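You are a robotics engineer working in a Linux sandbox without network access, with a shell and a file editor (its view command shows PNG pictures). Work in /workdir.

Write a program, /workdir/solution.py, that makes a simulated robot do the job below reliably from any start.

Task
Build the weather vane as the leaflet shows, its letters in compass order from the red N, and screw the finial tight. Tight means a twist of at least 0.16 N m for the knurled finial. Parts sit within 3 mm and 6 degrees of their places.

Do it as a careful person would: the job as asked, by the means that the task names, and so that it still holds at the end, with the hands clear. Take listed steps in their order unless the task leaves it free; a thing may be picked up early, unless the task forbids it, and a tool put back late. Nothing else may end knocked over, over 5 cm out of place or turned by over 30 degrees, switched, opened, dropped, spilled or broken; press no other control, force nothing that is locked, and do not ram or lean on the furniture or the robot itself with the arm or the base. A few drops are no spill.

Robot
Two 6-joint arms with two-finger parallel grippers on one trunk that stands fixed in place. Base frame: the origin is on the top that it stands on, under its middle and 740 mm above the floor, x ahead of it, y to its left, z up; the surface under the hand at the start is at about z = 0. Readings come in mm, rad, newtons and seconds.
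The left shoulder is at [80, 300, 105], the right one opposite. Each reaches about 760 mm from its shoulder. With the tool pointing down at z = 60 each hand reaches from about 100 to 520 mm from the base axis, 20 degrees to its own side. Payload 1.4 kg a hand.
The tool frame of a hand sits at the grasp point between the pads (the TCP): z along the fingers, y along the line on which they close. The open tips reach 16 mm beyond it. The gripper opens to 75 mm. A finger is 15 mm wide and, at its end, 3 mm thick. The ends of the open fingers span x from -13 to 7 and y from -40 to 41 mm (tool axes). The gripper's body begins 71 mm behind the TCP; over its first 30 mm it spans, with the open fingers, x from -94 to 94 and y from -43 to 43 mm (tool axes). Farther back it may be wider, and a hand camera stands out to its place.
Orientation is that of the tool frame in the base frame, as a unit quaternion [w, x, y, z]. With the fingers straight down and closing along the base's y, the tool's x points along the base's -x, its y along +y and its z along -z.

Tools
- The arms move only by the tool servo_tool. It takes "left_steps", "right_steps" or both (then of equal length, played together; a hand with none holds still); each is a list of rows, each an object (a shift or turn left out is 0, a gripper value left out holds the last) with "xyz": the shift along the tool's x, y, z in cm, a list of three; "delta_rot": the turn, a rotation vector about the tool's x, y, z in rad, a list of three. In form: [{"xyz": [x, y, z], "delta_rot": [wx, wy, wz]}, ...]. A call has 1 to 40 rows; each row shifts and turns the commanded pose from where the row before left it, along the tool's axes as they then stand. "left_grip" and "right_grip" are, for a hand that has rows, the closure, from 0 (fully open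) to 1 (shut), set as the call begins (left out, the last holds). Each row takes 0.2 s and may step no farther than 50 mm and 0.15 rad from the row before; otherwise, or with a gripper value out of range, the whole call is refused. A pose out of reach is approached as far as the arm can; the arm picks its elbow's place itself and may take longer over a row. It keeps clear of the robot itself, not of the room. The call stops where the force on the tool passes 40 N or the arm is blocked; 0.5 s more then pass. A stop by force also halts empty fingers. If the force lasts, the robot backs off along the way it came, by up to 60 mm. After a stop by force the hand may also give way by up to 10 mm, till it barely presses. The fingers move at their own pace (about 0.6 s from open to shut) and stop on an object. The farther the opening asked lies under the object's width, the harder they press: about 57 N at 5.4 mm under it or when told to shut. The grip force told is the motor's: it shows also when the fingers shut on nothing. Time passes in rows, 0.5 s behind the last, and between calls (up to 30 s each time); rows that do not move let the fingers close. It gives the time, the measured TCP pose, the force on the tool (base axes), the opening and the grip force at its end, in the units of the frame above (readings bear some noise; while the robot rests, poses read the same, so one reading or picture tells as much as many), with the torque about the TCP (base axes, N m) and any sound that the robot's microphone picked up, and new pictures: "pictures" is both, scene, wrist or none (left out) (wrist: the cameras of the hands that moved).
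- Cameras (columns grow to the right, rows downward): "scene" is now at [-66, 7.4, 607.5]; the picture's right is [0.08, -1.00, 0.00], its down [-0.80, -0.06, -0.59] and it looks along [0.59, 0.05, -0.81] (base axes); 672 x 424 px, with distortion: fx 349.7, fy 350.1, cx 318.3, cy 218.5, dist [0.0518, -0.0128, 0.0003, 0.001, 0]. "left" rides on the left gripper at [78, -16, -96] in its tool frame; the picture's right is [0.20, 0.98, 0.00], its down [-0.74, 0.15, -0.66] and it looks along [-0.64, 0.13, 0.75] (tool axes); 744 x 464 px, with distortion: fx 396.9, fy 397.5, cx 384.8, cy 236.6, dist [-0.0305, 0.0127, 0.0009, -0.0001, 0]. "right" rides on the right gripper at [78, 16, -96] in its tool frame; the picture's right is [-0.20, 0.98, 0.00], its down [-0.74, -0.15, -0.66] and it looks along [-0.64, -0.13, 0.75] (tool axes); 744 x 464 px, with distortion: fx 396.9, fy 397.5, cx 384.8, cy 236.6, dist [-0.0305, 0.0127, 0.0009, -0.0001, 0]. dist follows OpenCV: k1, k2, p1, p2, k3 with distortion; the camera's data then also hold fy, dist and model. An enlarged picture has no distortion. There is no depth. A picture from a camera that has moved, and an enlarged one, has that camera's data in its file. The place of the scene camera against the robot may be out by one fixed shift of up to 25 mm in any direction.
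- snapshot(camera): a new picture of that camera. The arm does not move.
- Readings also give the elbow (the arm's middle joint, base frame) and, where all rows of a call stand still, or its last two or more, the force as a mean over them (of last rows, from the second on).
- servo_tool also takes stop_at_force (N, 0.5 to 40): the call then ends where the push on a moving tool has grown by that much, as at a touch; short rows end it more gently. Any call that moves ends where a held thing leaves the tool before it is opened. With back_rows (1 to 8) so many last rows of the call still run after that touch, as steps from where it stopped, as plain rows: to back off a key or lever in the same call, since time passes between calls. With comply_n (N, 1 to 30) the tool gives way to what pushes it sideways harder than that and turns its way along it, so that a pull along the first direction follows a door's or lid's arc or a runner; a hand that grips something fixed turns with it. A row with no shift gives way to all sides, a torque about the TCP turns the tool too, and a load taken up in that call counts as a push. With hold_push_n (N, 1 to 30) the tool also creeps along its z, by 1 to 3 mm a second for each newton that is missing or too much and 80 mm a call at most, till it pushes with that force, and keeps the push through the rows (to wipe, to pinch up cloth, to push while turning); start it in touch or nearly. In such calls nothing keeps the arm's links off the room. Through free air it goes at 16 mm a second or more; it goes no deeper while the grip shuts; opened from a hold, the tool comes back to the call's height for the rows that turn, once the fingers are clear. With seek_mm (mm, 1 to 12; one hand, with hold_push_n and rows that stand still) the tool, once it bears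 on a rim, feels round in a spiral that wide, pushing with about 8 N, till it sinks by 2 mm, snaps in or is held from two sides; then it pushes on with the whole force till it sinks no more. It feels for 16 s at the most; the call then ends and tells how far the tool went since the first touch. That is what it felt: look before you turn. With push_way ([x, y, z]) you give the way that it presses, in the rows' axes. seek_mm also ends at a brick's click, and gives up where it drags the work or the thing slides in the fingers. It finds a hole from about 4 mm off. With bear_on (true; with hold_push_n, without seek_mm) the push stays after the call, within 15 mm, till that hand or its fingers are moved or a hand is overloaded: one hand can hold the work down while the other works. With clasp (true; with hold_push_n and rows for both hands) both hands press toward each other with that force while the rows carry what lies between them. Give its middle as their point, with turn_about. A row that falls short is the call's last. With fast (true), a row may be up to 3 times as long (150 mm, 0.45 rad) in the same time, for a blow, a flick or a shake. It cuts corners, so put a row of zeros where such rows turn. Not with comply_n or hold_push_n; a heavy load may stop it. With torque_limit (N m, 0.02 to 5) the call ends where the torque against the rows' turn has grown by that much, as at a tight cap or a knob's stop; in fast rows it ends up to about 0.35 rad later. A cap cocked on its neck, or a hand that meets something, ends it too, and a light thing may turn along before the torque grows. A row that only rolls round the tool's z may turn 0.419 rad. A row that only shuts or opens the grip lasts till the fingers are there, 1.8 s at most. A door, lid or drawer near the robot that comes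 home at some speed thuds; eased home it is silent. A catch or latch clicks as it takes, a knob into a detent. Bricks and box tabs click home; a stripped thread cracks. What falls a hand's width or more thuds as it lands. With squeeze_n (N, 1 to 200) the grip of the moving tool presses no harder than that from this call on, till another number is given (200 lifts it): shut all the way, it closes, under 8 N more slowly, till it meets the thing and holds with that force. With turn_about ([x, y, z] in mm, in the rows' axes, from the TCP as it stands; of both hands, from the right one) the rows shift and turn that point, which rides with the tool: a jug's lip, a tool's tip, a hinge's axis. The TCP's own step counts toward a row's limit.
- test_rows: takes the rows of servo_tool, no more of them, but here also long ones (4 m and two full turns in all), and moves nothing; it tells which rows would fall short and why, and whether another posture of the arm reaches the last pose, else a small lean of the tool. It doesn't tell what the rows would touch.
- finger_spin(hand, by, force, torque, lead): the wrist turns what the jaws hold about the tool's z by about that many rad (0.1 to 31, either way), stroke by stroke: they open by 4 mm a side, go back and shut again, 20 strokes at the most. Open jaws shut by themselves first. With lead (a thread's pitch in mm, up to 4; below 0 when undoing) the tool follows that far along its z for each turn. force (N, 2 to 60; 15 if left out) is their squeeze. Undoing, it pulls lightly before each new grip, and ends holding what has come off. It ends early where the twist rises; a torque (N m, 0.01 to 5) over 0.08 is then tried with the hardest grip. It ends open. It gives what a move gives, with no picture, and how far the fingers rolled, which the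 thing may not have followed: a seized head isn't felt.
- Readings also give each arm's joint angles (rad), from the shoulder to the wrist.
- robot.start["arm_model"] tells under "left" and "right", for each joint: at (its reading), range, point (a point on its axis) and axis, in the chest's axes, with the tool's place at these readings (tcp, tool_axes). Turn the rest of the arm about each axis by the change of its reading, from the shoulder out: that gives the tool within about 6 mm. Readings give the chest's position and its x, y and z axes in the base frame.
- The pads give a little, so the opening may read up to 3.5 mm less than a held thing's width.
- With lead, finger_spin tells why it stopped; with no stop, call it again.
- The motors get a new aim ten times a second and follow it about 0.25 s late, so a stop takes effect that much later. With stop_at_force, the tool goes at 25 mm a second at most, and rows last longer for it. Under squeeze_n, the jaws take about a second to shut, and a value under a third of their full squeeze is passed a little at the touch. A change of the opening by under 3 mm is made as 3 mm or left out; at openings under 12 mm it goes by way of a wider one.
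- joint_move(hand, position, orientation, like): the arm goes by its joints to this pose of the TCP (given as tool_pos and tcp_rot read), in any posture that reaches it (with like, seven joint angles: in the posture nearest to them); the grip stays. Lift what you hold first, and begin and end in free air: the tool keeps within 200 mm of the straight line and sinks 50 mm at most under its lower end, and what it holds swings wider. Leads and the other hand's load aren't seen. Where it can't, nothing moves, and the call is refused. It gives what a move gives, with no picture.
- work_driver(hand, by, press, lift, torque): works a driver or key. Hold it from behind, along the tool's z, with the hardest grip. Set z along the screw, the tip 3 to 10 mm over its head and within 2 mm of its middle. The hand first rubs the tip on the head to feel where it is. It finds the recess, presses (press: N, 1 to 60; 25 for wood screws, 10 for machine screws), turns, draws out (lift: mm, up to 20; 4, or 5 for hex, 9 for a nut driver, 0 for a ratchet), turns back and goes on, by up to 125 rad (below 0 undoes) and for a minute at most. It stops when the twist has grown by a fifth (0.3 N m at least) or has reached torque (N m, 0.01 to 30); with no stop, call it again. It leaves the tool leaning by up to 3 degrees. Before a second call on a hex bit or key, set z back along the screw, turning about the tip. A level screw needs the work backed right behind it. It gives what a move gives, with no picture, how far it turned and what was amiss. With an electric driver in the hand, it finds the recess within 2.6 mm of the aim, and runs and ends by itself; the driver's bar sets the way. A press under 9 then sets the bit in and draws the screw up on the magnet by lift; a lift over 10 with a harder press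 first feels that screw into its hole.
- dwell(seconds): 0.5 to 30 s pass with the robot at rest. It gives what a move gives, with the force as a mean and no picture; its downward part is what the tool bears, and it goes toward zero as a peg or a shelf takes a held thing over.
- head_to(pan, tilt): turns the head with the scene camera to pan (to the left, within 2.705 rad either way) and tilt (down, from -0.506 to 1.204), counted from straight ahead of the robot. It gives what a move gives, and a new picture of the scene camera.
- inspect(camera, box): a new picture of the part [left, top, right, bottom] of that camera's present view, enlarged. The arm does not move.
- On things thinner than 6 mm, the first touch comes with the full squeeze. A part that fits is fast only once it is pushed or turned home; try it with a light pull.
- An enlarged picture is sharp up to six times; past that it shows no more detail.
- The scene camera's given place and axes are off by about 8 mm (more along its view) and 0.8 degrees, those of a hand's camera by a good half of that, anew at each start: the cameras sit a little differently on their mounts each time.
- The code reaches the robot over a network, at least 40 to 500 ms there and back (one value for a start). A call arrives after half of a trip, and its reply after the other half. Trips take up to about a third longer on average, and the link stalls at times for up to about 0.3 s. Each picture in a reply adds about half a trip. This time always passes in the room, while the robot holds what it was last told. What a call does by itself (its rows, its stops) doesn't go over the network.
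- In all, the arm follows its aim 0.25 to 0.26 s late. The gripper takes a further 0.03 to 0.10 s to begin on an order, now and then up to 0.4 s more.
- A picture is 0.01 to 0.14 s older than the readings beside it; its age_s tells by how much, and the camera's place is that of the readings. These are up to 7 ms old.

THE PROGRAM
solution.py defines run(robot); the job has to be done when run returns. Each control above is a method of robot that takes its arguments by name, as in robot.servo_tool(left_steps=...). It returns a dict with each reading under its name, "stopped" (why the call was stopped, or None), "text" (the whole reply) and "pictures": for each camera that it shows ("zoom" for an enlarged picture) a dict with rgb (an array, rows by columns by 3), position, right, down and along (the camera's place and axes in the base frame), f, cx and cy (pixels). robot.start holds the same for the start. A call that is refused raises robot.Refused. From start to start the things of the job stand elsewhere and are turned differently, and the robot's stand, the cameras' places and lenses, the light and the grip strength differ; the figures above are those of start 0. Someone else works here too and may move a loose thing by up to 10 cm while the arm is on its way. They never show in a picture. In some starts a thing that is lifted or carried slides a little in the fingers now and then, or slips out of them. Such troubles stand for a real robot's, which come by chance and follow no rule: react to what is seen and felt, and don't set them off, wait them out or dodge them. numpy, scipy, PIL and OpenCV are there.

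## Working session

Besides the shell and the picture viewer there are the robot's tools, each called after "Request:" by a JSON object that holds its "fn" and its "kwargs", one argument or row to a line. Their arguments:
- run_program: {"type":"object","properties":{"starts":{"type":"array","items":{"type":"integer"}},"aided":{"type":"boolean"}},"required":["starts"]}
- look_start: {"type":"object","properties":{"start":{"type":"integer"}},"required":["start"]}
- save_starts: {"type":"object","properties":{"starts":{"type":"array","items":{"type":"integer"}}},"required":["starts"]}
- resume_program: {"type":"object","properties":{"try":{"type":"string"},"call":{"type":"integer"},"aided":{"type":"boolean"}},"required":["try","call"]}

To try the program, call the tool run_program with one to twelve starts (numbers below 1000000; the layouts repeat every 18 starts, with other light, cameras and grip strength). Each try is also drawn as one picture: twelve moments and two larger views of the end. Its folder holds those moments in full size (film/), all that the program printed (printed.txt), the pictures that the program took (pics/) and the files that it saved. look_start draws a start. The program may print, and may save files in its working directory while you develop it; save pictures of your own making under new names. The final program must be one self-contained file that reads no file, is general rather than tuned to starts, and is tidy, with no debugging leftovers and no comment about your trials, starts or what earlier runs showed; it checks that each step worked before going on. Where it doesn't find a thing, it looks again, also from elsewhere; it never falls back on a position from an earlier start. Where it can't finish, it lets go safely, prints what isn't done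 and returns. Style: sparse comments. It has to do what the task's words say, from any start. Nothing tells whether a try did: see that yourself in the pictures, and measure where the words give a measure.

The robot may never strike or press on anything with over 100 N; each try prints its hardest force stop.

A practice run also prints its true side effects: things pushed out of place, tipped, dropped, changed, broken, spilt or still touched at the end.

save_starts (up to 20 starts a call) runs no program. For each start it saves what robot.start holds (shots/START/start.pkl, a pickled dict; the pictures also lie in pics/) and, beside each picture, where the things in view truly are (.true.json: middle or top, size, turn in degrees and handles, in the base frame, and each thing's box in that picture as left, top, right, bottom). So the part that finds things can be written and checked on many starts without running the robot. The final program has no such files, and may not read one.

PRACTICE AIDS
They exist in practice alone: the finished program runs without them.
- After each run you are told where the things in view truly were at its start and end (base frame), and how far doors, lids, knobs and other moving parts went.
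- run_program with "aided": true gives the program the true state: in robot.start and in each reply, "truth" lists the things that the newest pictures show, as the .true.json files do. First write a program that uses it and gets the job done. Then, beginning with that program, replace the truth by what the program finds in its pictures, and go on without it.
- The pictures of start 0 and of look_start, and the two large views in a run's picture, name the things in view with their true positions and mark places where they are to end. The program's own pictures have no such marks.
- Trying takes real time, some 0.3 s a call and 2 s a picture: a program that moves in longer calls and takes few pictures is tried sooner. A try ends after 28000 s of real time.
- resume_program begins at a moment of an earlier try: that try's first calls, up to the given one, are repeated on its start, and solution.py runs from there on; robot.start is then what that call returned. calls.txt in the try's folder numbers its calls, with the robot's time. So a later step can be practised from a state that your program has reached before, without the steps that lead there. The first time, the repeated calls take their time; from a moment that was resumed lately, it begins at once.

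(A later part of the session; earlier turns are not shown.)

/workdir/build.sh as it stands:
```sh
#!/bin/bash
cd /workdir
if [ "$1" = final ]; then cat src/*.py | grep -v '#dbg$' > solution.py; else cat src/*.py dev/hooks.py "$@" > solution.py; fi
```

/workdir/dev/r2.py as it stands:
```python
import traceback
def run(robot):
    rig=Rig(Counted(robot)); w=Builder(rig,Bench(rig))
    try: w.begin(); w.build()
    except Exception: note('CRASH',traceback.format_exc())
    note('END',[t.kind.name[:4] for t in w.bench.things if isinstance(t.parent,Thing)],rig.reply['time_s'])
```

```bash
cd /workdir && cat src/i_plan.py src/j_look.py
```

```text
# ---------------------------------------------------------------- choosing grasps

PLAY, BACK, LIFT, HOVER, FIRST_STROKE = 5.5, 36.0, 40.0, 25.0, 75 * DEG
TABLE = Frame(pose())


class Grasps:
    """Tool poses on a part, from families (pinched point, closing axes, width, depth in the fingers, step, cost)."""

    def __init__(self, kind, families, symmetries=(np.eye(4),)):
        poses, widths, costs = [], [], []
        P = kind.solid.P[::len(kind.solid.P) // 350 + 1]
        for point, axes, width, depth, step, cost in families:
            frames = np.array([np.c_[np.cross(y, z), y, z] for y in axes for z in [unit(np.cross(y, EX + 1e-6 * EZ))]])
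            R = (frames[:, None, None] @ ry(np.arange(0, 360, step) * DEG)[:, None] @ rz(vec(0, PI))).reshape(-1, 3, 3)
            T = pose(point - R @ vec(-2, 0, depth), R)
            local = apply(inv(T), P)
            gaps = [hand_gaps(local, width + 2.4)[0] + 2] + [g for back in (0, 12, 25) for g in hand_gaps(local + (0, 0, back), width + 2 * PLAY)]
            T = T[np.min(gaps, (0, 2)) > 2]
            poses.append(T)
            widths += [width] * len(T)
            costs += [cost] * len(T)
        self.T, self.width, self.cost, self.symmetries = np.concatenate(poses), np.array(widths), np.array(costs), np.array(symmetries)


def turns(n):
    return pose(R=rz(np.arange(n) * 2 * PI / n))


GRASPS = {}


def grasps_of(kind):
    if kind not in GRASPS:
        round_rod = [rx(a) @ EY for a in np.arange(0, 180, 10) * DEG]
        if kind in (LONG_SLEEVE, BRASS_SLEEVE):
            h = kind.solid.points[:, 2].max()
            grasps = Grasps(kind, [((0, 0, h - 6), [EY], 18, 9, 3, 0), ((0, 0, h - 16), [EY], 18, 9, 6, 1)],
                            [*turns(24), *(turns(24) @ pose((0, 0, h), rx(PI)))])
        elif kind in (HUB3, HUB4):
            families = [((23, 0, 14), [EY], 14.6, 10, 3, 0)] + [((0, 0, 14), [EY], 57.2, 10, 5, 1)] * (kind is HUB4)
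            grasps = Grasps(kind, families, turns(round(2 * PI / kind.period)))
        elif kind is FINIAL:
            grasps = Grasps(kind, [((0, 0, 11.5), [EY], 28, 9, 5, 0)], turns(24))
        elif kind is FISH:
            grasps = Grasps(kind, [((0, 0, 15), [EY], 20, 9, 5, 0)] + [((x, 0, 13), round_rod, 6, 10, 15, x / 10) for x in (26, 45)])
        else:
            places = (16, 21.5, 27) if kind is CUP else (20, 30, 39)
            grasps = Grasps(kind, [((x, 0, 7), round_rod, 6, depth, 15, cost) for x in places for depth, cost in ((10.5, 0), (12.8, 1.5))] + [((0, 0, 9), [EY], 12.5, 11, 10, 0)])
            grasps.cost = grasps.cost + 3 * abs(grasps.T[:, 2, 1]) * (kind is not CUP)
        GRASPS[kind] = grasps
    return GRASPS[kind]


def backed(T, distance):
    return T @ pose((0, 0, -distance))


def reach_cost(arm, poses, least=0.09):
    """For each candidate (last axis of a stack of poses), what it costs to come near the joints' limits."""
    Q = ik(arm.hand, np.asarray(poses))
    margin = joint_margin(Q - arm.error(Q)).min(0)
    return np.where(margin > least, 60 * np.maximum(0, 0.35 - margin) ** 2, np.inf)


def room_cost(arm, poses, opening, obstacles):
    """For each candidate, what it costs to come near other things."""
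    gap = np.full(len(opening), FAR)
    for T in poses:
        live = gap > 0.5
        gap[live] = np.minimum(gap[live], obstacles.of_arm(arm.hand, ik(arm.hand, T[live]), opening[live]))
    return np.where(gap > 0.5, 12 * np.exp(-gap / 3.5) + 2 * np.exp(-gap / 15), np.inf)


def cheapest(bound, rest):
    """Index and cost of the best candidate, given a cheap share of the cost and a function for the rest."""
    order, best = np.argsort(bound, axis=None), (None, np.inf)
    for k in range(0, np.isfinite(bound).sum(), 60):
        chunk = order[k:k + 60]
        if bound.flat[chunk[0]] + 0.2 + k / 250 >= best[1]:
            break
        cost = bound.flat[chunk] + rest(*np.unravel_index(chunk, bound.shape))
        if cost.min() < best[1]:
            best = np.unravel_index(chunk[cost.argmin()], bound.shape), cost.min()
    return best


class Site:
    """Where a part goes: its seat on a host, how far above that it begins to engage, and how it gets there."""

    def __init__(self, host, seat, entry, way):
        self.host, self.seat, self.entry, self.way = host, seat, entry, way

    def goal(self, height=0.0):
        return self.host.world() @ shifted(self.seat, height * EZ)


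class Plan:
    def __init__(self, cost=np.inf, **details):
        self.cost, self.turn = cost, 0.0
        self.__dict__.update(details)


def cheaper(plans):
    return min(plans, key=lambda plan: plan.cost, default=Plan())


def pick_options(bench, part, without=()):
    """For each arm, the grasps that can take a part from where it is, with their costs and best symmetries."""
    grasps, options = grasps_of(part.kind), []
    tool = (part.world() @ grasps.symmetries)[:, None] @ grasps.T
    for arm in bench.rig.arms.values():
        cost = np.where(tool[..., 2, 2] < 0.2, grasps.cost, np.inf)
        live = np.isfinite(cost)
        cost[live] += reach_cost(arm, [tool[live], backed(tool[live], BACK), shifted(tool[live], LIFT * EZ)])
        live = np.isfinite(cost)
        poses = [tool[live], backed(tool[live], BACK / 2), backed(tool[live], BACK), shifted(tool[live], LIFT * EZ)]
        opening = np.broadcast_to(grasps.width, cost.shape)[live] + 2 * PLAY
        cost[live] += room_cost(arm, poses, opening, bench.obstacles(arm, [part, *without], alone=True))
        live = np.isfinite(cost.min(0))
        if live.any():
            options.append((arm, grasps.T[live], grasps.width[live], cost.min(0)[live], grasps.symmetries[cost.argmin(0)[live]]))
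    return options


def release_heights(arm, tool, opening, site, obstacles):
    """How far above its seat each grasp has to let go of a part that slides down the mast, and what the way costs."""
    heights, costs = np.full(len(tool), np.inf), np.full(len(tool), np.inf)
    live = np.ones(len(tool), bool)
    worst = np.zeros(len(tool))
    for height in [site.entry + HOVER, *np.linspace(site.entry - 12, 0, int(site.entry / 14) + 1)]:
        T = shifted(tool[live], height * EZ)
        poses = [T, backed(T, BACK)] if height < site.entry else [T]
        worst[live] = np.maximum(worst[live], room_cost(arm, poses, opening[live], obstacles) + reach_cost(arm, poses))
        cost = worst + 0.04 * height + 0.0008 * height ** 2 + (np.inf if height > site.entry else 0)
        heights, costs = np.where(cost < costs, height, heights), np.minimum(cost, costs)
        live &= np.isfinite(worst)
    return heights, costs


def plan_transfer(bench, part, options, sites, without=()):
    """The best of some ways to hold a part, at the best of some sites."""
    site, goals, plans = sites[0], np.array([s.goal() for s in sites]), []
    for arm, grasps, widths, costs, symmetries in options:
        obstacles = bench.obstacles(arm, [part, *without], alone=True)
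        tool = goals[:, None] @ grasps
        poses = [shifted(tool, (site.entry + HOVER) * EZ)]
        if site.way == 'screw':
            poses += [(goals @ pose(site.entry * EZ, rz(-a)))[:, None] @ grasps for a in np.linspace(0, FIRST_STROKE, 4)]
        elif site.way != 'slide':
            poses += [tool, backed(tool, BACK / 2), backed(tool, BACK)]
        bound = costs + reach_cost(arm, poses)
        heights = np.zeros(bound.shape)

        def rest(s, g):
            if site.way != 'slide':
                return room_cost(arm, [T[s, g] for T in poses], widths[g] + 2 * PLAY, obstacles)
            heights[s, g], cost = release_heights(arm, tool[s, g], widths[g] + 2 * PLAY, site, obstacles)
            return cost

        best, cost = cheapest(bound, rest)
        if best:
            s, g = best
            plans.append(Plan(cost, arm=arm, part=part, symmetry=symmetries[g], grasp=grasps[g], width=widths[g], site=sites[s], height=heights[s, g]))
    return cheaper(plans)


def plan_with_turn(bench, part, options, sites):
    """The best transfer into a socket if its hub is first turned."""
    hub, turns_tried = sites[0].host, np.arange(-12, 12) * PI / 12
    start, plans = hub.T, []
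    for turn in turns_tried:
        hub.T = start @ pose(R=rz(turn))
        plans.append(plan_transfer(bench, part, options, sites))
    hub.T = start
    costs = np.array([plan.cost for plan in plans])
    for plan, turn, *near in zip(plans, turns_tried, np.roll(costs, 1), np.roll(costs, -1)):
        plan.cost, plan.turn = np.mean(np.minimum(near + [plan.cost], plan.cost + 12)) + 2 + 1.2 * abs(turn), turn
    return cheaper(plans)


def plan_sweep(bench, hub, turn):
    """A loose hold on something that stands out from a hub, with which a hand can lead it round by turn."""
    riders, plans = bench.on(hub), []
    swings = hub.world() @ pose(R=rz(np.linspace(0, turn, int(abs(turn) / 0.3) + 2))) @ inv(hub.world())
    for arm in bench.rig.arms.values():
        fixed = bench.obstacles(arm, riders + [hub], alone=True)
        for part in riders + [hub]:
            grasps, moving = grasps_of(part.kind), bench.obstacles(arm, [part], alone=True)
            G = (grasps.symmetries[:, None] @ grasps.T).reshape(-1, 4, 4)
            widths = np.tile(grasps.width, len(grasps.symmetries))
            tool = part.world() @ G
            lever = np.linalg.norm((tool[:, :3, 3] - hub.world()[:3, 3])[:, :2], axis=1)
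            first = [tool, backed(tool, BACK / 2), backed(tool, BACK)]
            later = [S @ tool for S in swings[1:]] + [swings[-1] @ first[-1]]
            bound = np.where((abs(tool[:, 2, 1]) < 0.5) & (tool[:, 2, 2] < 0) & (widths < 15), 120 / (lever + 1) + 4 * abs(tool[:, 2, 1]), np.inf)
            live = np.isfinite(bound)
            bound[live] += reach_cost(arm, [T[live] for T in first + later])
            best, cost = cheapest(bound, lambda g: room_cost(arm, [T[g] for T in first], widths[g] + 2 * PLAY, moving)
                                  + room_cost(arm, [T[g] for T in later], widths[g] + 2 * PLAY, fixed))
            if best:
                plans.append(Plan(cost, arm=arm, part=part, symmetry=np.eye(4), grasp=G[best], width=widths[best], turn=turn))
    return cheaper(plans)


def plan_put_down(bench, part, options, onward, seed):
    """The best way to lay a part on a free spot of the table, counting what the function onward says the next step costs."""
    rng, kind, plans = np.random.default_rng(seed), part.kind, []
    spots = rng.uniform((170, -380, 0), (480, 380, 0), (400, 3))
    poses = np.array([resting(kind, rz(rng.uniform(0, 2 * PI)) @ kind.rests[rng.integers(len(kind.rests))], spot) for spot in spots])
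    room = bench.obstacles(bench.rig.arms['left'], [part]).of_load(kind.balls, poses)
    poses = poses[(room > 28) & (np.linalg.norm(spots - bench.foot.T[:3, 3], axis=1) > 120 + kind.solid.radius / 2)]
    state = part.T, part.parent
    for T in poses[:90] if options else []:
        plan = plan_transfer(bench, part, options, [Site(TABLE, T, 10.0, 'lay')])
        if plan.cost < cheaper(plans).cost:
            part.T, part.parent = T, None
            plan.cost += onward()
            part.T, part.parent = state
            plans += [plan] * int(np.isfinite(plan.cost))
        if len(plans) > 7:
            break
    return cheaper(plans)


def plan_strokes(bench, finial):
    """The arm, grasp and range of angles that turn the finial farthest at a time, clear of the fish however it swings."""
    grasps, step, plans = grasps_of(FINIAL), 6 * DEG, []
    tool = (bench.foot.world() @ pose((0, 0, SEATS[-1] + 2)) @ turns(60))[:, None] @ grasps.T
    swept = [apply(bench.foot.world() @ S @ t.T, t.kind.balls[:, :3]) for t in bench.on(bench.foot) if t.kind is FISH for S in turns(36)]
    for arm in bench.rig.arms.values():
        obstacles = bench.obstacles(arm, [finial], alone=True, extra=[np.c_[P, FISH.balls[:, 3]] for P in swept])
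        cost = np.where(tool[..., 2, 2] < 0, reach_cost(arm, [tool, shifted(tool, 10 * EZ)]), np.inf)
        live = cost < 2.5
        cost[live] += room_cost(arm, [tool[live]], np.full(live.sum(), 28 + 2 * PLAY), obstacles) / 2
        cost[~live] = np.inf
        for count in range(6, 31):
            worst = np.max([np.roll(cost, -k, 0) for k in range(count + 1)], 0)
            k, g = np.unravel_index(worst.argmin(), worst.shape)
            plans.append(Plan(worst[k, g] + 12 / (count * step), arm=arm, grasp=grasps.T[g], start=(k + count) * step, turn=count * step))
    return cheaper(plans)


# ---------------------------------------------------------------- moving about and looking

NEW_POSE, NEAR_POSE, AT_REST = (6, 6, 6, 3, 3, 3), (2, 2, 2, 0.8, 0.8, 0.8), (1.4, 1.4, 1.4, 0.5, 0.5, 0.5)


class Observer:
    def __init__(self, rig, bench):
        self.rig, self.bench, self.arms = rig, bench, rig.arms

    def travel(self, arm, goal, opening=None, clear=True):
        """Takes an arm to a posture; the other arm is parked first if it is in the way."""
        bench, width, load = self.bench, opening or arm.opening, arm.load()
        shared, alone = (bench.obstacles(arm, alone=a).of_arm(arm.hand, goal[None], width, load)[0] for a in (False, True))
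        if alone < -2 or joint_margin(goal - arm.error(goal)) < 0.01:
            raise Trouble(f'the {arm.hand} arm has no room where it has to go')
        path = find_path(arm.hand, arm.q, goal, bench.obstacles(arm), width, load) if shared >= min(alone, 15) else None
        if path is None and clear:
            self.park(self.arms[OTHER[arm.hand]], False)
            return self.travel(arm, goal, opening, False)
        if path is None:
            raise Trouble(f'the {arm.hand} arm finds no free way')
        arm.follow(path[1:], 170, learn=0.5, **arm.jaws(opening))

    def park(self, arm, clear=True):
        if norm(arm.q - PARK[arm.hand]) > 0.15:
            self.travel(arm, PARK[arm.hand], clear=clear)

    def calibrate_camera(self, arm):
        """Finds where a hand's camera sits against its fingers."""
        pairs = []
        for opening in (25, OPEN):
            arm.grip(opening)
            tips = [(x, y * (opening / 2 + 8), z) for x in (-25, 7) for y in (-1, 1) for z in (-20, 16)]
            view = self.rig.look(arm.hand, apply(arm.frame.T, tips), 10)
            view.blockers = []
            pairs += [(view, Frame(finger.T, arm.frame, solid=finger.solid)) for finger in arm.fingers]
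        fit = Fit([], [], search=10, pairs=pairs, loose={arm.mount: (4, 4, 4, 0.4, 0.4, 0.4)})
        note('mount', arm.hand, fit.support(), arm.mount.T[:3, 3])  #dbg

    def locate(self, arm):
        """Finds a hand's true pose from the known things that its camera sees; gives the view and those things."""
        view = self.rig.enlarge(arm.hand, vec(0, 0), self.rig.size(arm.hand))
        eye, start = view.frame.world(), arm.frame.T
        near = [t for t in self.bench.things if t.kind is not LEAFLET and all(t is not a.held for a in self.arms.values())
                and view.inside(view.project(t.middle()), -60) and norm(t.middle() - eye[:3, 3]) < 600]
        best = 0, start, []
        for roll in (0, -3.5, 3.5) if near else ():
            arm.frame.T = turning(rot(eye[:3, 2] * roll * DEG), start[:3, 3]) @ start
            arm.frame.expect(start, NEW_POSE)
            fit = Fit([view], near, search=32, reaches=(7, 5, 3.5, 2.5, 1.8), most=110, others=[arm.held] * bool(arm.held))
            sure = [t for t in near if fit.support(t) > 0.5]
            if sum(map(fit.seen, sure)) > 150 and (len(sure) > 1 or apart(start, arm.frame.T)[0] < 9):
                best = max(best, (fit.support(), arm.frame.T, sure), key=lambda b: b[0])
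            if best[0] > 0.6:
                break
        note('locate', arm.hand, best[0], len(near), len(best[2]), vec(*apart(start, best[1])) / (1, DEG))  #dbg
        arm.frame.T = best[1] if best[0] > 0.4 else start
        show('locate', [view], near)  #dbg
        if best[0] > 0.4:
            arm.learn()
        arm.update()
        return view, best[2] if best[0] > 0.4 else []

    def views_of(self, arms, P, spare):
        return [self.rig.look(camera, P, spare) for camera in ['scene'] + [arm.hand for arm in arms]]

    def measure(self, arms, views, bodies, loose, search=3.0, context=()):
        """Fits bodies and hands to views from the scene camera and the cameras of some arms, the working one first."""
        pairs = list(context) + [(view, body) for view in views for body in bodies]
        pairs += [(view, finger) for view in views for finger in arms[0].fingers if view.frame is not arms[0].mount]
        others = [t for t in self.bench.things if t not in bodies and norm(t.middle() - bodies[0].middle()) < t.solid.radius + 130]
        loose = {**{arm.frame: AT_REST for arm in arms}, arms[0].frame: NEAR_POSE, **loose}
        fit = Fit([], bodies, search, (3.5, 2.5, 1.6, 1.0, 0.7) if search > 4 else (2.0, 1.3, 0.9, 0.7), 240, pairs, others, loose)
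        note('measure', [(b.kind.name[:6], [f'{fit.support(b, v):.2f}/{fit.seen(b, v):.0f}' for v in views]) for b in bodies],  #dbg
             [np.r_[f.T[:3, 3] - T[:3, 3], apart(f.T, T)[1] / DEG] for f, T in fit.before.items()])  #dbg
        show('measure', views, bodies + arms[0].fingers)  #dbg
        return fit

    def posts(self, arm, target, distances, rises):
        """Postures, the present one first, from which a hand's camera would face a point; the camera's poses; their costs."""
        distance, azimuth, rise = grid(distances, np.arange(-1.6, 1.61, 0.2) + heading(target - BASE[arm.hand]), vec(*rises) * DEG)
        R = tool_rot(azimuth, 62 * DEG - rise)
        sight = (rz(azimuth) @ ry(rise))[..., 0]
        Q = ik(arm.hand, pose(target - sight * distance[:, None] - R @ arm.mount.T[:3, 3], R))
        Q = np.vstack([arm.q, Q[joint_margin(Q) > 0.2]])
        eyes = fk(arm.hand, Q) @ arm.mount.T
        ray = target - eyes[:, :3, 3]
        fit = (unit(ray) * eyes[:, :3, 2]).sum(1) > 0.88
        fit &= self.bench.obstacles(arm, alone=True).of_arm(arm.hand, Q, arm.opening) > 24
        cost = np.linalg.norm(ray, axis=1) / 250 + 2 * (unit(ray) @ unit(target - self.rig.scene.world()[:3, 3])) ** 2
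        return Q, eyes[:, :3, 3], np.where(fit, cost, np.inf)

    def hidden_share(self, eyes, P, blockers):
        """For each eye, the share of some points that is hidden by solids at their poses."""
        shares = np.zeros(len(eyes))
        for k, eye in enumerate(eyes):
            shares[k] = np.any([solid.hides(apply(inv(T), eye), apply(inv(T), P), grow=1) for solid, T in blockers] + [0 * P[:, 0]], 0).mean()
        return shares

    def look_out(self, P, distances, part=None):
        """Takes a free hand to where its camera sees some points well; gives the arm and its view of the table."""
        options, target = [], P.mean(0)
        blockers = [(t.solid, t.world()) for t in self.bench.things if t is not part and norm(t.middle() - target) < t.solid.radius + 120]
        for arm in [a for a in self.arms.values() if a.held is None]:
            Q, eyes, cost = self.posts(arm, target, distances, (30, 42, 54, 66))
            live = np.argsort(cost)[:min(50, np.isfinite(cost).sum())]
            cost[live] += 5 * self.hidden_share(eyes[live], P, blockers)
            if part and part.kind is FISH:
                cost[live] += 4 - 4 * abs(unit(eyes[live] - target) @ part.T[:3, 1])
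            options += [(cost[k], arm, Q[k]) for k in live]
        if not options:
            return None, None
        _, arm, q = min(options, key=lambda o: o[0])
        self.travel(arm, q, OPEN)
        return arm, Sight(self.locate(arm)[0], self.bench.wall)

    def examine(self, part):
        """Looks at a loose part from close by and takes the pose that fits this and the scene camera's picture best."""
        bench, kind = self.bench, part.kind
        part.checked = True
        arm, close = self.look_out(apply(part.T, core_of(kind)[::3]), (180, 220, 270, 330), part)
        if arm is None:
            return
        others = [t for t in bench.things if t is not part and norm(t.middle() - part.middle()) < t.solid.radius + 160]
        sights, starts = [close, bench.sight][:2 - part.disturbed], [part.T]
        frees = [sight.free(kind.colour, others, BASES) for sight in sights]
        for sight, free in zip(sights, frees):
            around = free & sight.mask(np.r_[part.middle(), kind.solid.radius / 2 + 20][None])
            for seed in sight.seeds(around, 8.0, 1):
                starts += [t.T for leaning in (False, True) for _, t in sight.best(kind, seed, free, others, leaning)[:3]]
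        found = []
        for T in starts:
            thing = Thing(kind, T)
            fit = Fit([s.view for s in sights], [thing], 14, WIDE_REACHES[1:], 200, others=others, loose={thing: (10, 10, 8, 10, 10, 10), arm.frame: AT_REST})
            ratings = []
            for sight, free, outline in zip(sights, frees, fit.outlines):
                thing.quality = sight.quality(outline, others)
                ratings.append(sight.rate(thing, free, others))
            found.append((np.average(ratings, weights=(2, 1)[:len(sights)]), thing.T, arm.frame.T))
            fit.undo()
        part.quality, T, arm.frame.T = max(found, key=lambda f: f[0])
        note('examine', kind.name, [f[0] for f in found], vec(*apart(part.T, T)) / (1, DEG), T[:3, 3], T[2, :3])  #dbg
        part.T = T
        show('examine', [s.view for s in sights], [part])  #dbg
        if part.quality < 0.4:
            bench.things.remove(part)
            raise Trouble(f'the {kind.name} is not where it was seen')
        arm.learn()
        if kind is FISH:
            self.right_way_up(arm, part)

    def right_way_up(self, arm, fish):
        """The fish's eye is above its middle line."""
        view = self.rig.look(arm.hand, apply(fish.T, [(x, 0, z) for x in (-70, -20) for z in (-5, 31)]), 6)
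        flipped = fish.T @ pose((0, 0, 26), rx(PI))
        patch = np.stack(grid(np.arange(-8, 8.1, 0.5), [0], np.arange(-5, 5.1, 0.5)), 1) + (-36, 0, 13)
        u = view.project(apply(fish.T, patch)).astype(np.float32)
        light = cv2.remap(view.smooth[..., 0], u[:, :1], u[:, 1:], cv2.INTER_LINEAR)[:, 0]
        dark = light < 0.6 * np.median(light)
        note('eye', dark.sum(), patch[dark].mean(0) if dark.any() else '')  #dbg
        show('eye', [view], [fish])  #dbg
        if dark.sum() > 6 and patch[dark, 2].mean() < 12:
            fish.T = flipped

    def look_around(self, kinds):
        """Searches the table with the hands' cameras till a thing of one of these kinds is known."""
        bench = self.bench
        behind = bench.sight.view.on_level(bench.sight.view.project(apply(bench.foot.T, (0, 0, 100))), 0)
        for spot in [behind, bench.foot.T[:3, 3]] + [vec(x, y, 0) for x in (480, 230) for y in (0, 260, -260, 450, -450)]:
            if any(t.kind in kinds for t in bench.on(None)):
                return
            arm, sight = self.look_out(spot + ring(50, 5, 8), (280, 340, 400))
            if arm:
                known = list(bench.things)
                bench.hunt(sight, BASES)
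                for thing in bench.things:
                    thing.disturbed |= thing not in known
                show('around', [sight.view], bench.things)  #dbg
```

```bash
cd /workdir && cat src/k_work.py src/l_build.py
```

```text
# ---------------------------------------------------------------- taking and fitting one part

IN_HAND, STANDING, LYING = (1.5, 0.6, 1.5, 2, 3, 2), (2, 2, 0.6, 0.5, 0.5, 4), (2.5, 2.5, 1.5, 4, 4, 4)
SQUEEZE = 30.0


class Worker(Observer):
    def approach(self, plan):
        """Brings the open fingers round a part."""
        arm, part, opening = plan.arm, plan.part, plan.width + 2 * PLAY

        def tool(back):
            return backed(part.world() @ plan.symmetry @ plan.grasp, back)

        self.travel(arm, ik(arm.hand, tool(BACK)), opening)
        whole, seen = self.locate(arm)
        context = [(whole, t) for t in seen if t is not part and t.parent is None]
        for attempt in range(5):
            bodies, loose = self.bench.mounted(part) if part.parent else ([part], {part: STANDING if part.T[2, 2] > 0.9999 else LYING})
            if not attempt:
                loose[arm.frame] = NEW_POSE
            views = self.views_of([arm], np.vstack([part.balls()[:, :3], apply(arm.frame.T, [(0, 0, 10)])]), 11 if attempt else 17)
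            fit = self.measure([arm], views, bodies, loose, 3.0 if attempt else 9.0, () if attempt else context)
            if fit.support(part) < 0.42:
                fit.undo()
                part.checked = False
                raise Trouble(f'the {part.kind.name} is not where it was')
            arm.learn()
            miss = (inv(tool(14)) @ arm.frame.T)[:3, 3]
            if attempt and norm(miss[:2]) < 0.9 + 0.4 * attempt:
                break
            Q = ik(arm.hand, np.array([tool(14), tool(0)]))
            if self.bench.obstacles(arm, [part]).of_arm(arm.hand, Q, opening).min() < -2 or joint_margin(Q - arm.error(Q)).min() < 0.02:
                raise Trouble(f'the {part.kind.name} lies otherwise than was thought')
            arm.come(tool(14), tool(0)[:3, 2] * 16)
        note('pick miss', miss)  #dbg
        arm.follow(arm.line(tool(0)), 40)

    def pick(self, plan):
        arm, part = plan.arm, plan.part
        self.approach(plan)
        off = (inv(part.world() @ plan.symmetry @ plan.grasp) @ arm.frame.T)[:3, 3]
        arm.grip(0, SQUEEZE)
        note('width', arm.opening, off)  #dbg
        part.checked = False
        if not -3.7 < arm.opening - plan.width < 3:
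            arm.grip(plan.width + 2 * PLAY)
            raise Trouble(f'the fingers missed the {part.kind.name}')
        arm.take(part, inv(plan.grasp @ pose(off * (1, 0, 1))), plan.width)
        arm.follow(arm.line(shifted(arm.frame.T, LIFT * EZ)), 45)
        self.find_in_hand([arm])

    def find_in_hand(self, arms):
        """Measures how a part sits in the fingers, also if it has slid or swung in them."""
        arm, part = arms[0], arms[0].held
        views, start, found = self.views_of(arms, part.balls()[:, :3], 22), part.T, []
        swings = [ry(a * DEG) for a in (0, 12, -12, 25, -25, 40, -40, 60, -60)]
        swings += [rot(start[:3, 0] * a * DEG) for a in (15, -15, 35, -35, 60, -60) if arm.width < 7]
        for R in swings:
            part.T = turning(R, vec(-2, 0, 10)) @ start
            fit = self.measure(arms, views, [part], {part: (3, 1, 3, 4, 6, 4)}, 10.0)
            found.append((fit.support(part), part.T, [a.frame.T for a in arms]))
            fit.undo()
            if found[-1][0] > 0.6:
                break
        support, part.T, frames = max(found, key=lambda f: f[0])
        if support < 0.42:
            part.T = start
            raise Trouble(f'the {part.kind.name} is not seen in the fingers')
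        for a, a.frame.T in zip(arms, frames):
            a.learn()

    def post_watcher(self, plan):
        """Puts the idle arm where it is out of the way and its camera sees the place where a part engages."""
        worker, arm, site = plan.arm, self.arms[OTHER[plan.arm.hand]], plan.site
        if arm.held:
            return []
        pick, hover = plan.part.world() @ plan.symmetry @ plan.grasp, site.goal(site.entry) @ plan.grasp
        mouth = apply(site.goal(site.entry), (0, 0, -PEG * (site.way == 'peg')))
        poses = [pick, shifted(pick, 90 * EZ), shifted(hover, 40 * EZ), site.goal(plan.height) @ plan.grasp]
        poses += [turning(rz(-a), mouth) @ hover for a in np.linspace(0, plan.turn or FIRST_STROKE, 5) if site.way == 'screw']
        work = ik(worker.hand, np.array(poses))
        work = np.vstack([work, np.linspace(work[1], work[2], 6)])
        Q, eyes, cost = self.posts(arm, mouth, (230, 280, 340, 400, 470), (8, 20, 32, 45))
        centres, radii = arm_balls(arm.hand, Q)
        room = ball_gaps(centres, radii, worker.balls(work)).min(1)
        lines = np.vstack([beads(P, self.rig.scene.world()[:3, 3], 22) for P in (mouth, pick[:3, 3])])
        cost += np.where(room > 30, 30 * np.exp(-abs(room) / 25), np.inf) + 3 * (ball_gaps(centres, radii, lines).min(1) < 0)
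        cost += 2 * (unit(mouth - eyes) @ unit(mouth - (hover @ worker.mount.T)[:3, 3])) ** 2
        cost[0] -= 1.0
        blockers = [(BODIES[worker.hand], hover)] + [(f, hover @ pose(s * plan.width / 2 * EY)) for s, f in FINGERS.items()]
        blockers += [(t.solid, t.world()) for t in self.bench.things if t.parent and t is not plan.part and site.way == 'peg' and t is not site.host]
        live = np.argsort(cost)[:min(60, np.isfinite(cost).sum())]
        cost[live] += 8 * self.hidden_share(eyes[live], mouth + np.vstack([ring(6, z, 4) for z in (-6, 1, 8, 16)]), blockers)
        if not len(live):
            self.park(arm)
            return []
        best = live[cost[live].argmin()]
        note('post', arm.hand, best, cost[best], room[best])  #dbg
        if best:
            self.travel(arm, Q[best])
            self.locate(arm)
        return [arm]

    def gauge(self, plan, arms, search=3.0, new=False):
        """Measures a held part against its site: how far its leading end is from the seat, and how it is turned."""
        part, site = plan.part, plan.site
        tip = vec(0, 0, -PEG * (site.way == 'peg'))
        views = self.views_of(arms, apply(part.world(), tip) + np.vstack([ring(20, z, 4) for z in (-30, 45)]), 8 + search)
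        bodies, loose = self.bench.mounted(site.host)
        loose.update({part: IN_HAND, arms[0].frame: NEW_POSE if new else NEAR_POSE})
        fit = self.measure(arms, views, [part] + bodies, loose, search)
        if fit.support(part) < 0.42 or fit.support(site.host) < 0.35:
            fit.undo()
            self.find_in_hand(arms)
            fit = self.measure(arms, views, [part] + bodies, loose, 12.0)
            if fit.support(site.host) < 0.3:
                fit.undo()
                raise Trouble(f'the {site.host.kind.name} is not where it was')
        for arm in arms:
            arm.learn()
        off = inv(site.goal()) @ part.world()
        note('off', apply(off, tip) - tip - site.entry * EZ, rotvec(off[:3, :3]) / DEG, np.sqrt(np.diag(fit.doubt(part, tip, site.host))))  #dbg
        return apply(off, tip) - tip, rotvec(off[:3, :3])

    def engage(self, plan, arms):
        """Lines a held part up over its site and lowers it till it is seen to have entered."""
        arm, part, site = plan.arm, plan.part, plan.site

        def tool(height):
            T = site.goal(height) @ inv(part.T)
            if reach_cost(arm, [T[None]], 0.01)[0] == np.inf:
                raise Trouble(f'the {part.kind.name} sits badly in the fingers')
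            return T

        self.travel(arm, ik(arm.hand, tool(site.entry + HOVER)))
        self.locate(arm)
        self.gauge(plan, arms, 9.0, True)
        for attempt in range(4):
            for k in range(7):
                arm.come(tool(site.entry + 3.5), -15 * EZ)
                at, turn = self.gauge(plan, arms)
                slack = 1 + 0.13 * k
                if norm(at[:2]) < 0.7 * slack and norm(turn[:2]) < 1.2 * DEG * slack and (site.way != 'peg' or abs(turn[2]) < 2.5 * DEG * slack):
                    break
            depth = 4.5 if site.way == 'screw' else 7.0
            arm.go_on(shifted(arm.frame.T, (site.entry - depth - at[2]) * EZ))
            at, turn = self.gauge(plan, arms, 6.0)
            if at[2] < site.entry - (0.6 if site.way == 'screw' else 3.0) and norm(at[:2]) < 2.0:
                return at[2]
            arm.follow(arm.line(shifted(arm.frame.T, 16 * EZ)), 50)
            self.gauge(plan, arms, 6.0)
        raise Trouble(f'the {part.kind.name} does not go in')

    def let_go(self, arm, host, T):
        part, width = arm.held, arm.width
        part.T, part.parent, arm.held = T, host, None
        arm.grip(width + 2 * PLAY)
        self.back_off(arm)

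    def back_off(self, arm):
        """Draws a hand out along its fingers, or upward where that is freer."""
        T, obstacles = arm.frame.T, self.bench.obstacles(arm)
        lines = [arm.line(shifted(backed(T, back), up * EZ)) for back, up in ((BACK, 0), (BACK, 12), (BACK / 2, 0), (BACK / 2, 25), (0, 30))]
        worth = [obstacles.of_arm(arm.hand, Q, arm.opening).clip(None, 6).mean() - 0.5 * k - 50 * (joint_margin(Q - arm.error(Q)).min() < 0)
                 for k, Q in enumerate(lines)]
        arm.follow(lines[int(np.argmax(worth))], 70)

    def place(self, plan, arms):
        arm, part, site = plan.arm, plan.part, plan.site
        height = self.engage(plan, arms)
        seat = site.seat
        if site.way == 'screw':
            self.twist(arm, FIRST_STROKE, 1.5)
            seat = pose(height * EZ) @ seat
        else:
            while height > plan.height + 1:
                goal = max(plan.height - 1.2, height - 50)
                if site.way == 'slide':
                    site.seat = pose(site.seat[:3, 3], rz(heading(part.world()[:3, 0]) - heading(site.host.world()[:3, 0])))
                arm.follow(arm.line(site.goal(goal) @ inv(part.T)), 40)
                height = min(self.gauge(plan, arms, 5.0)[0][2], goal + 1.2)
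            seat = site.seat
        self.let_go(arm, site.host, seat)
        part.checked = False
        self.check_seat(part, arms)

    def check_seat(self, part, arms):
        """Measures a part that was let go of on the vane; one that isn't there is forgotten."""
        views, seat = self.views_of(arms, part.balls()[:, :3], 20), part.T
        if part.kind in (HUB3, HUB4, FISH):
            self.bench.find_turn(part, views, PI if part.kind is FISH else part.kind.period / 2)
        bodies, loose = self.bench.mounted(part)
        loose[part] = (0.4, 0.4, 6, 2, 2, 4)
        fit = self.measure(arms, views, bodies, loose, 7.0)
        part.proud = part.T[2, 3] - seat[2, 3]
        note('seated', part.kind.name, fit.support(part), (inv(seat) @ part.T)[:3, 3], rotvec((inv(seat) @ part.T)[:3, :3]) / DEG)  #dbg
        if fit.support(part) < 0.4:
            raise Trouble(f'the {part.kind.name} is not seen on the vane')
        part.checked = True

    def lay(self, plan):
        """Puts a held part down on the table."""
        arm, part, site = plan.arm, plan.part, plan.site
        self.travel(arm, ik(arm.hand, site.goal(site.entry + HOVER) @ inv(part.T)))
        self.locate(arm)
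        self.find_in_hand([arm])
        arm.come(site.goal(0.3) @ inv(part.T), -25 * EZ)
        self.let_go(arm, None, site.seat)
        views = self.views_of([arm], part.balls()[:, :3], 20)
        part.disturbed = True
        part.checked = self.measure([arm], views, [part], {part: STANDING if part.T[2, 2] > 0.9999 else LYING}, 9.0).support(part) > 0.55
        arm.learn()

    def twist(self, arm, turn, sink=0.0, speed=90.0):
        """Swings a hand clockwise about the mast."""
        axis, T = self.bench.foot.T[:3, 3], arm.frame.T
        steps = np.linspace(0, 1, int(abs(turn) / 0.05) + 2)[1:]
        arm.follow(ik(arm.hand, np.array([shifted(turning(rz(-turn * t), axis) @ T, -sink * t * EZ) for t in steps])), speed)

    def sweep(self, hub, plan):
        """Turns a hub on the mast by leading it between open fingers."""
        arm = plan.arm
        self.approach(plan)
        slack = math.copysign(PLAY / norm((arm.frame.T - hub.world())[:2, 3]), plan.turn)
        start, hub.T = hub.T, hub.T @ pose(R=rz(plan.turn))
        self.twist(arm, -plan.turn - slack / 2, speed=55.0)
        self.back_off(arm)
        views = self.views_of([arm], np.vstack([t.balls()[:, :3] for t in [hub] + self.bench.on(hub)]), 25)
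        self.bench.find_turn(hub, views, 0.6)
        bodies, loose = self.bench.mounted(hub)
        self.measure([arm], views, bodies + self.bench.on(hub), loose)
        note('swept', plan.turn / DEG, rotvec((inv(start) @ hub.T)[:3, :3]) / DEG)  #dbg


# ---------------------------------------------------------------- the job

EASY, FAIR = 7.0, 15.0


class Builder(Worker):
    def __init__(self, rig, bench):
        super().__init__(rig, bench)
        self.tight, self.round = False, 0

    def due(self):
        """The host of the next parts by the leaflet, and their kinds."""
        bench = self.bench
        stack = bench.on(bench.foot)
        for hub in stack:
            riders = [t.kind for t in bench.on(hub)]
            if len(riders) < WAYS.get(hub.kind, 0):
                return hub, [CUP] if hub.kind is HUB3 else [kind for kind in LETTERS if kind not in riders]
        return bench.foot, list(STACK[len(stack):len(stack) + 1])

    def sites(self, kind, host, any_turn=False):
        if host is self.bench.foot:
            seat = SEATS[len(self.bench.on(host))]
            return [Site(host, S @ pose(seat * EZ), MAST_TOP - seat, 'screw' if kind is FINIAL else 'slide') for S in turns(24)]
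        angles = np.arange(24) * PI / 12 if any_turn else np.arange(WAYS[host.kind]) * host.kind.period
        for rider in [] if any_turn else self.bench.on(host):
            at = heading(rider.T[:3, 3])
            if kind is CUP:
                angles = angles[abs(wrap(angles - at)) > 0.5]
            else:
                angles = angles[abs(wrap(angles - at + (LETTERS.index(kind) - LETTERS.index(rider.kind)) * PI / 2)) < 0.5]
        return [Site(host, pose(R=rz(a)) @ pose((SOCKET_R, 0, HUB_HEIGHT)), PEG, 'peg') for a in angles]

    def onward_cost(self, part, host):
        """What it would cost to fit a part from where it lies, with its hub turned to suit."""
        free = [] if host is self.bench.foot else self.bench.on(host) + [host]
        return plan_transfer(self.bench, part, pick_options(self.bench, part), self.sites(part.kind, host, True), free).cost

    def choose(self, parts, host):
        """The best next move: straight to the vane, after a turn of the hub, by way of the table, or clearing a neighbour."""
        bench = self.bench
        options = {part: pick_options(bench, part) for part in parts}
        best = cheaper(plan_transfer(bench, part, options[part], self.sites(part.kind, host)) for part in parts)
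        if best.cost > EASY and host is not bench.foot:
            for part in parts:
                plan = plan_with_turn(bench, part, options[part], self.sites(part.kind, host))
                best = cheaper([best, plan] if abs(plan.turn) > 0.1 else [best])
        for part in parts:
            if best.cost > FAIR:
                plan = plan_put_down(bench, part, options[part], lambda: self.onward_cost(part, host) + 3, self.round)
                best = cheaper([best, plan])
        for part in parts:
            near = [t for t in bench.on(None) if t.kind.rests and t.kind.leans and t not in parts and norm(t.middle() - part.middle()) < t.solid.radius + 110]
            for other in near if best.cost > FAIR else []:
                cost = plan_transfer(bench, part, pick_options(bench, part, [other]), self.sites(part.kind, host, True), [other]).cost
                if cost + 5 < best.cost:
                    best = cheaper([best, plan_put_down(bench, other, pick_options(bench, other), lambda: cost + 3, self.round)])
        return best

    def choose_sweep(self, hub, turn):
        """Leads a hub through as much of a turn as a hand does well at once."""
        plans = [plan_sweep(self.bench, hub, turn / parts) for parts in (1, 1.5, 2, 3, 4.5) if parts == 1 or abs(turn / parts) > 0.3]
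        return min(plans, key=lambda plan: plan.cost + 5 * abs(turn / (plan.turn or 1e-6)))

    def begin(self):
        """Calibrates the hands' cameras, parks the arms and surveys the table."""
        for hand, arm in self.arms.items():
            arm.follow([vec(arm.q[0], -0.35, 1.7, 1.25, 0, 0)], 200)
            arm.sync()
            arm.follow([vec(-0.3 * SIDE[hand], -0.2, 1.9, 1.3, 0, 0)], 200, learn=0.7)
            self.calibrate_camera(arm)
            arm.follow([vec(SIDE[hand], -0.3, 1.5, 1.3, 0, 0), PARK[hand]], 220, learn=0.7)
        self.rig.turn_head(0.0, 0.9)
        self.bench.survey()

    def deliver(self, arm, host, kinds, wish=None):
        """Takes a held part to the vane if it is due and can get there, and else to the table."""
        bench, part = self.bench, arm.held
        options = [(arm, inv(part.T)[None], vec(arm.width), vec(0), np.eye(4)[None])]
        if wish and wish.site.way == 'lay':
            plan = plan_transfer(bench, part, options, [wish.site])
        else:
            plan = plan_transfer(bench, part, options, self.sites(part.kind, host)) if part.kind in kinds else Plan()
        if plan.cost > (wish.cost if wish else 0) + FAIR:
            plan = cheaper([plan, plan_put_down(bench, part, options, lambda: 8 + min(40, self.onward_cost(part, host) * (part.kind in kinds)), self.round)])
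        if plan.cost == np.inf:
            raise Trouble(f'there is no place for the {part.kind.name}')
        note('DELIVER', plan.site.way, plan.cost, plan.height)  #dbg
        if plan.site.way == 'lay':
            self.lay(plan)
        else:
            self.place(plan, [arm] + self.post_watcher(plan))

    def advance(self):
        """Makes the next move; gives False when there is none left."""
        bench = self.bench
        host, kinds = self.due()
        for arm in self.arms.values():
            if arm.held:
                self.deliver(arm, host, kinds)
                return True
        if not kinds:
            return self.finish()
        self.look_around(kinds)
        parts = [t for t in bench.on(None) if t.kind in kinds]
        if not parts:
            raise Trouble(f'the {kinds[0].name} is not found')
        for part in parts:
            if not part.checked:
                self.examine(part)
                return True
        plan = self.choose(parts, host)
        if plan.cost == np.inf:
            parts[0].checked = False
            raise Trouble(f'no hand gets at the {parts[0].kind.name}')
        note('PLAN', plan.part.kind.name, plan.arm.hand, plan.site.way, plan.cost, plan.width, plan.height, plan.turn / DEG)  #dbg
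        if plan.turn:
            sweep = self.choose_sweep(host, plan.turn)
            if sweep.cost == np.inf:
                raise Trouble(f'no hand can turn the {host.kind.name}')
            self.sweep(host, sweep)
        elif not plan.part.checked:
            self.examine(plan.part)
        else:
            if plan.site.way != 'lay':
                self.post_watcher(plan)
            self.pick(plan)
            self.deliver(plan.arm, host, kinds, plan)
        return True

    def finish(self):
        return False

    def recover(self):
        """Gets the hands clear and looks at everything anew."""
        for arm in self.arms.values():
            if arm.held and arm.opening < arm.width - 4.2:
                self.bench.things.remove(arm.held)
                arm.held = None
                arm.grip(arm.width + 2 * PLAY)
            if self.bench.obstacles(arm).of_arm(arm.hand, arm.q[None], arm.opening, arm.load())[0] < 12:
                if arm.held:
                    arm.follow(arm.line(shifted(arm.frame.T, 25 * EZ)), 50)
                else:
                    self.back_off(arm)
        for arm in self.arms.values():
            self.park(arm)
        self.bench.review()

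    def build(self):
        troubles = 0
        for self.round in range(self.round, 90):
            try:
                checkpoint(self)  #dbg
                if not self.advance():
                    break
            except Trouble as trouble:
                note('TROUBLE', trouble)  #dbg
                troubles += 1
                if troubles > 3:
                    break
                self.recover()
```

```bash
cd /workdir; ./build.sh dev/r2.py; python -c "
import ast,sys,builtins
src=open('solution.py').read(); t=ast.parse(src)
import importlib.util
spec=importlib.util.spec_from_file_location('s','solution.py'); m=importlib.util.module_from_spec(spec); spec.loader.exec_module(m)
import symtable
def walk(s):
    for y in s.get_symbols():
        if y.is_global() and y.is_referenced() and not hasattr(m,y.get_name()) and not hasattr(builtins,y.get_name()): print('undefined',y.get_name(),s.get_name())
    for c in s.get_children(): walk(c)
walk(symtable.symtable(src,'s','exec'))
"
```

```text
undefined hand top
undefined s top
undefined y top
undefined a top
undefined x top
undefined z top
undefined r top
undefined length top
undefined k top
```

Request:
{"fn": "run_program", "kwargs": {
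  "starts": [4]
}}

```text
start 4: the program ran to its end; ended at 1411 s after 1047 calls; force stops 0; side effects: vane fish is still touched; picture: runs/016_start4/film.png
truly, at the start (base frame, mm): weather vane foot middle [516.0, -132.0, 126.0], turned 170.0 degrees; long sleeve middle [315.0, -174.0, 25.0], turned -97.0 degrees; four-way hub middle [379.0, -200.0, 11.0], turned 179.0 degrees; north letter middle [358.0, 162.0, 44.0], turned 109.0 degrees; east letter middle [237.0, 120.0, 44.0], turned 109.0 degrees; south letter middle [418.0, 183.0, 44.0], turned 109.0 degrees; west letter middle [297.0, 141.0, 44.0], turned 109.0 degrees; long sleeve middle [415.0, -17.0, 25.0], turned 124.0 degrees; three-way hub middle [327.0, -46.0, 11.0], turned 56.0 degrees; wind cup middle [263.0, -431.0, 9.0], turned 73.0 degrees; wind cup middle [207.0, -56.0, 9.0], turned -157.0 degrees; wind cup middle [572.0, -320.0, 9.0], turned -119.0 degrees; brass sleeve middle [253.0, -213.0, 20.0], turned 79.0 degrees; copper fish pointer middle [453.0, -452.0, 16.0], turned 0.0 degrees; knurled finial middle [172.0, -302.0, 14.0], turned 7.0 degrees; wind cup rack middle [413.0, -373.0, 22.0], turned -89.0 degrees
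truly, at the end (base frame, mm): weather vane foot middle [516.0, -132.0, 126.0], turned 170.0 degrees; long sleeve middle [516.0, -133.0, 127.0], turned -16.0 degrees; four-way hub middle [516.0, -132.0, 91.0], turned -39.0 degrees; north letter middle [563.0, -171.0, 114.0], turned -39.0 degrees; east letter middle [478.0, -179.0, 114.0], turned -129.0 degrees; south letter middle [469.0, -94.0, 114.0], turned 141.0 degrees; west letter middle [554.0, -85.0, 114.0], turned 51.0 degrees; long sleeve middle [516.0, -133.0, 55.0], turned 120.0 degrees; three-way hub middle [516.0, -136.0, 163.0], turned -88.0 degrees; wind cup middle [469.0, -101.0, 178.0], turned 152.0 degrees; wind cup middle [512.0, -189.0, 178.0], turned -88.0 degrees; wind cup middle [567.0, -107.0, 178.0], turned 32.0 degrees; brass sleeve middle [517.0, -133.0, 194.0], turned 30.0 degrees; copper fish pointer middle [506.0, -133.0, 279.0], turned 3.0 degrees; knurled finial middle [172.0, -302.0, 14.0], turned 7.0 degrees; letter rack middle [334.0, 133.0, 16.0], turned 109.0 degrees
```

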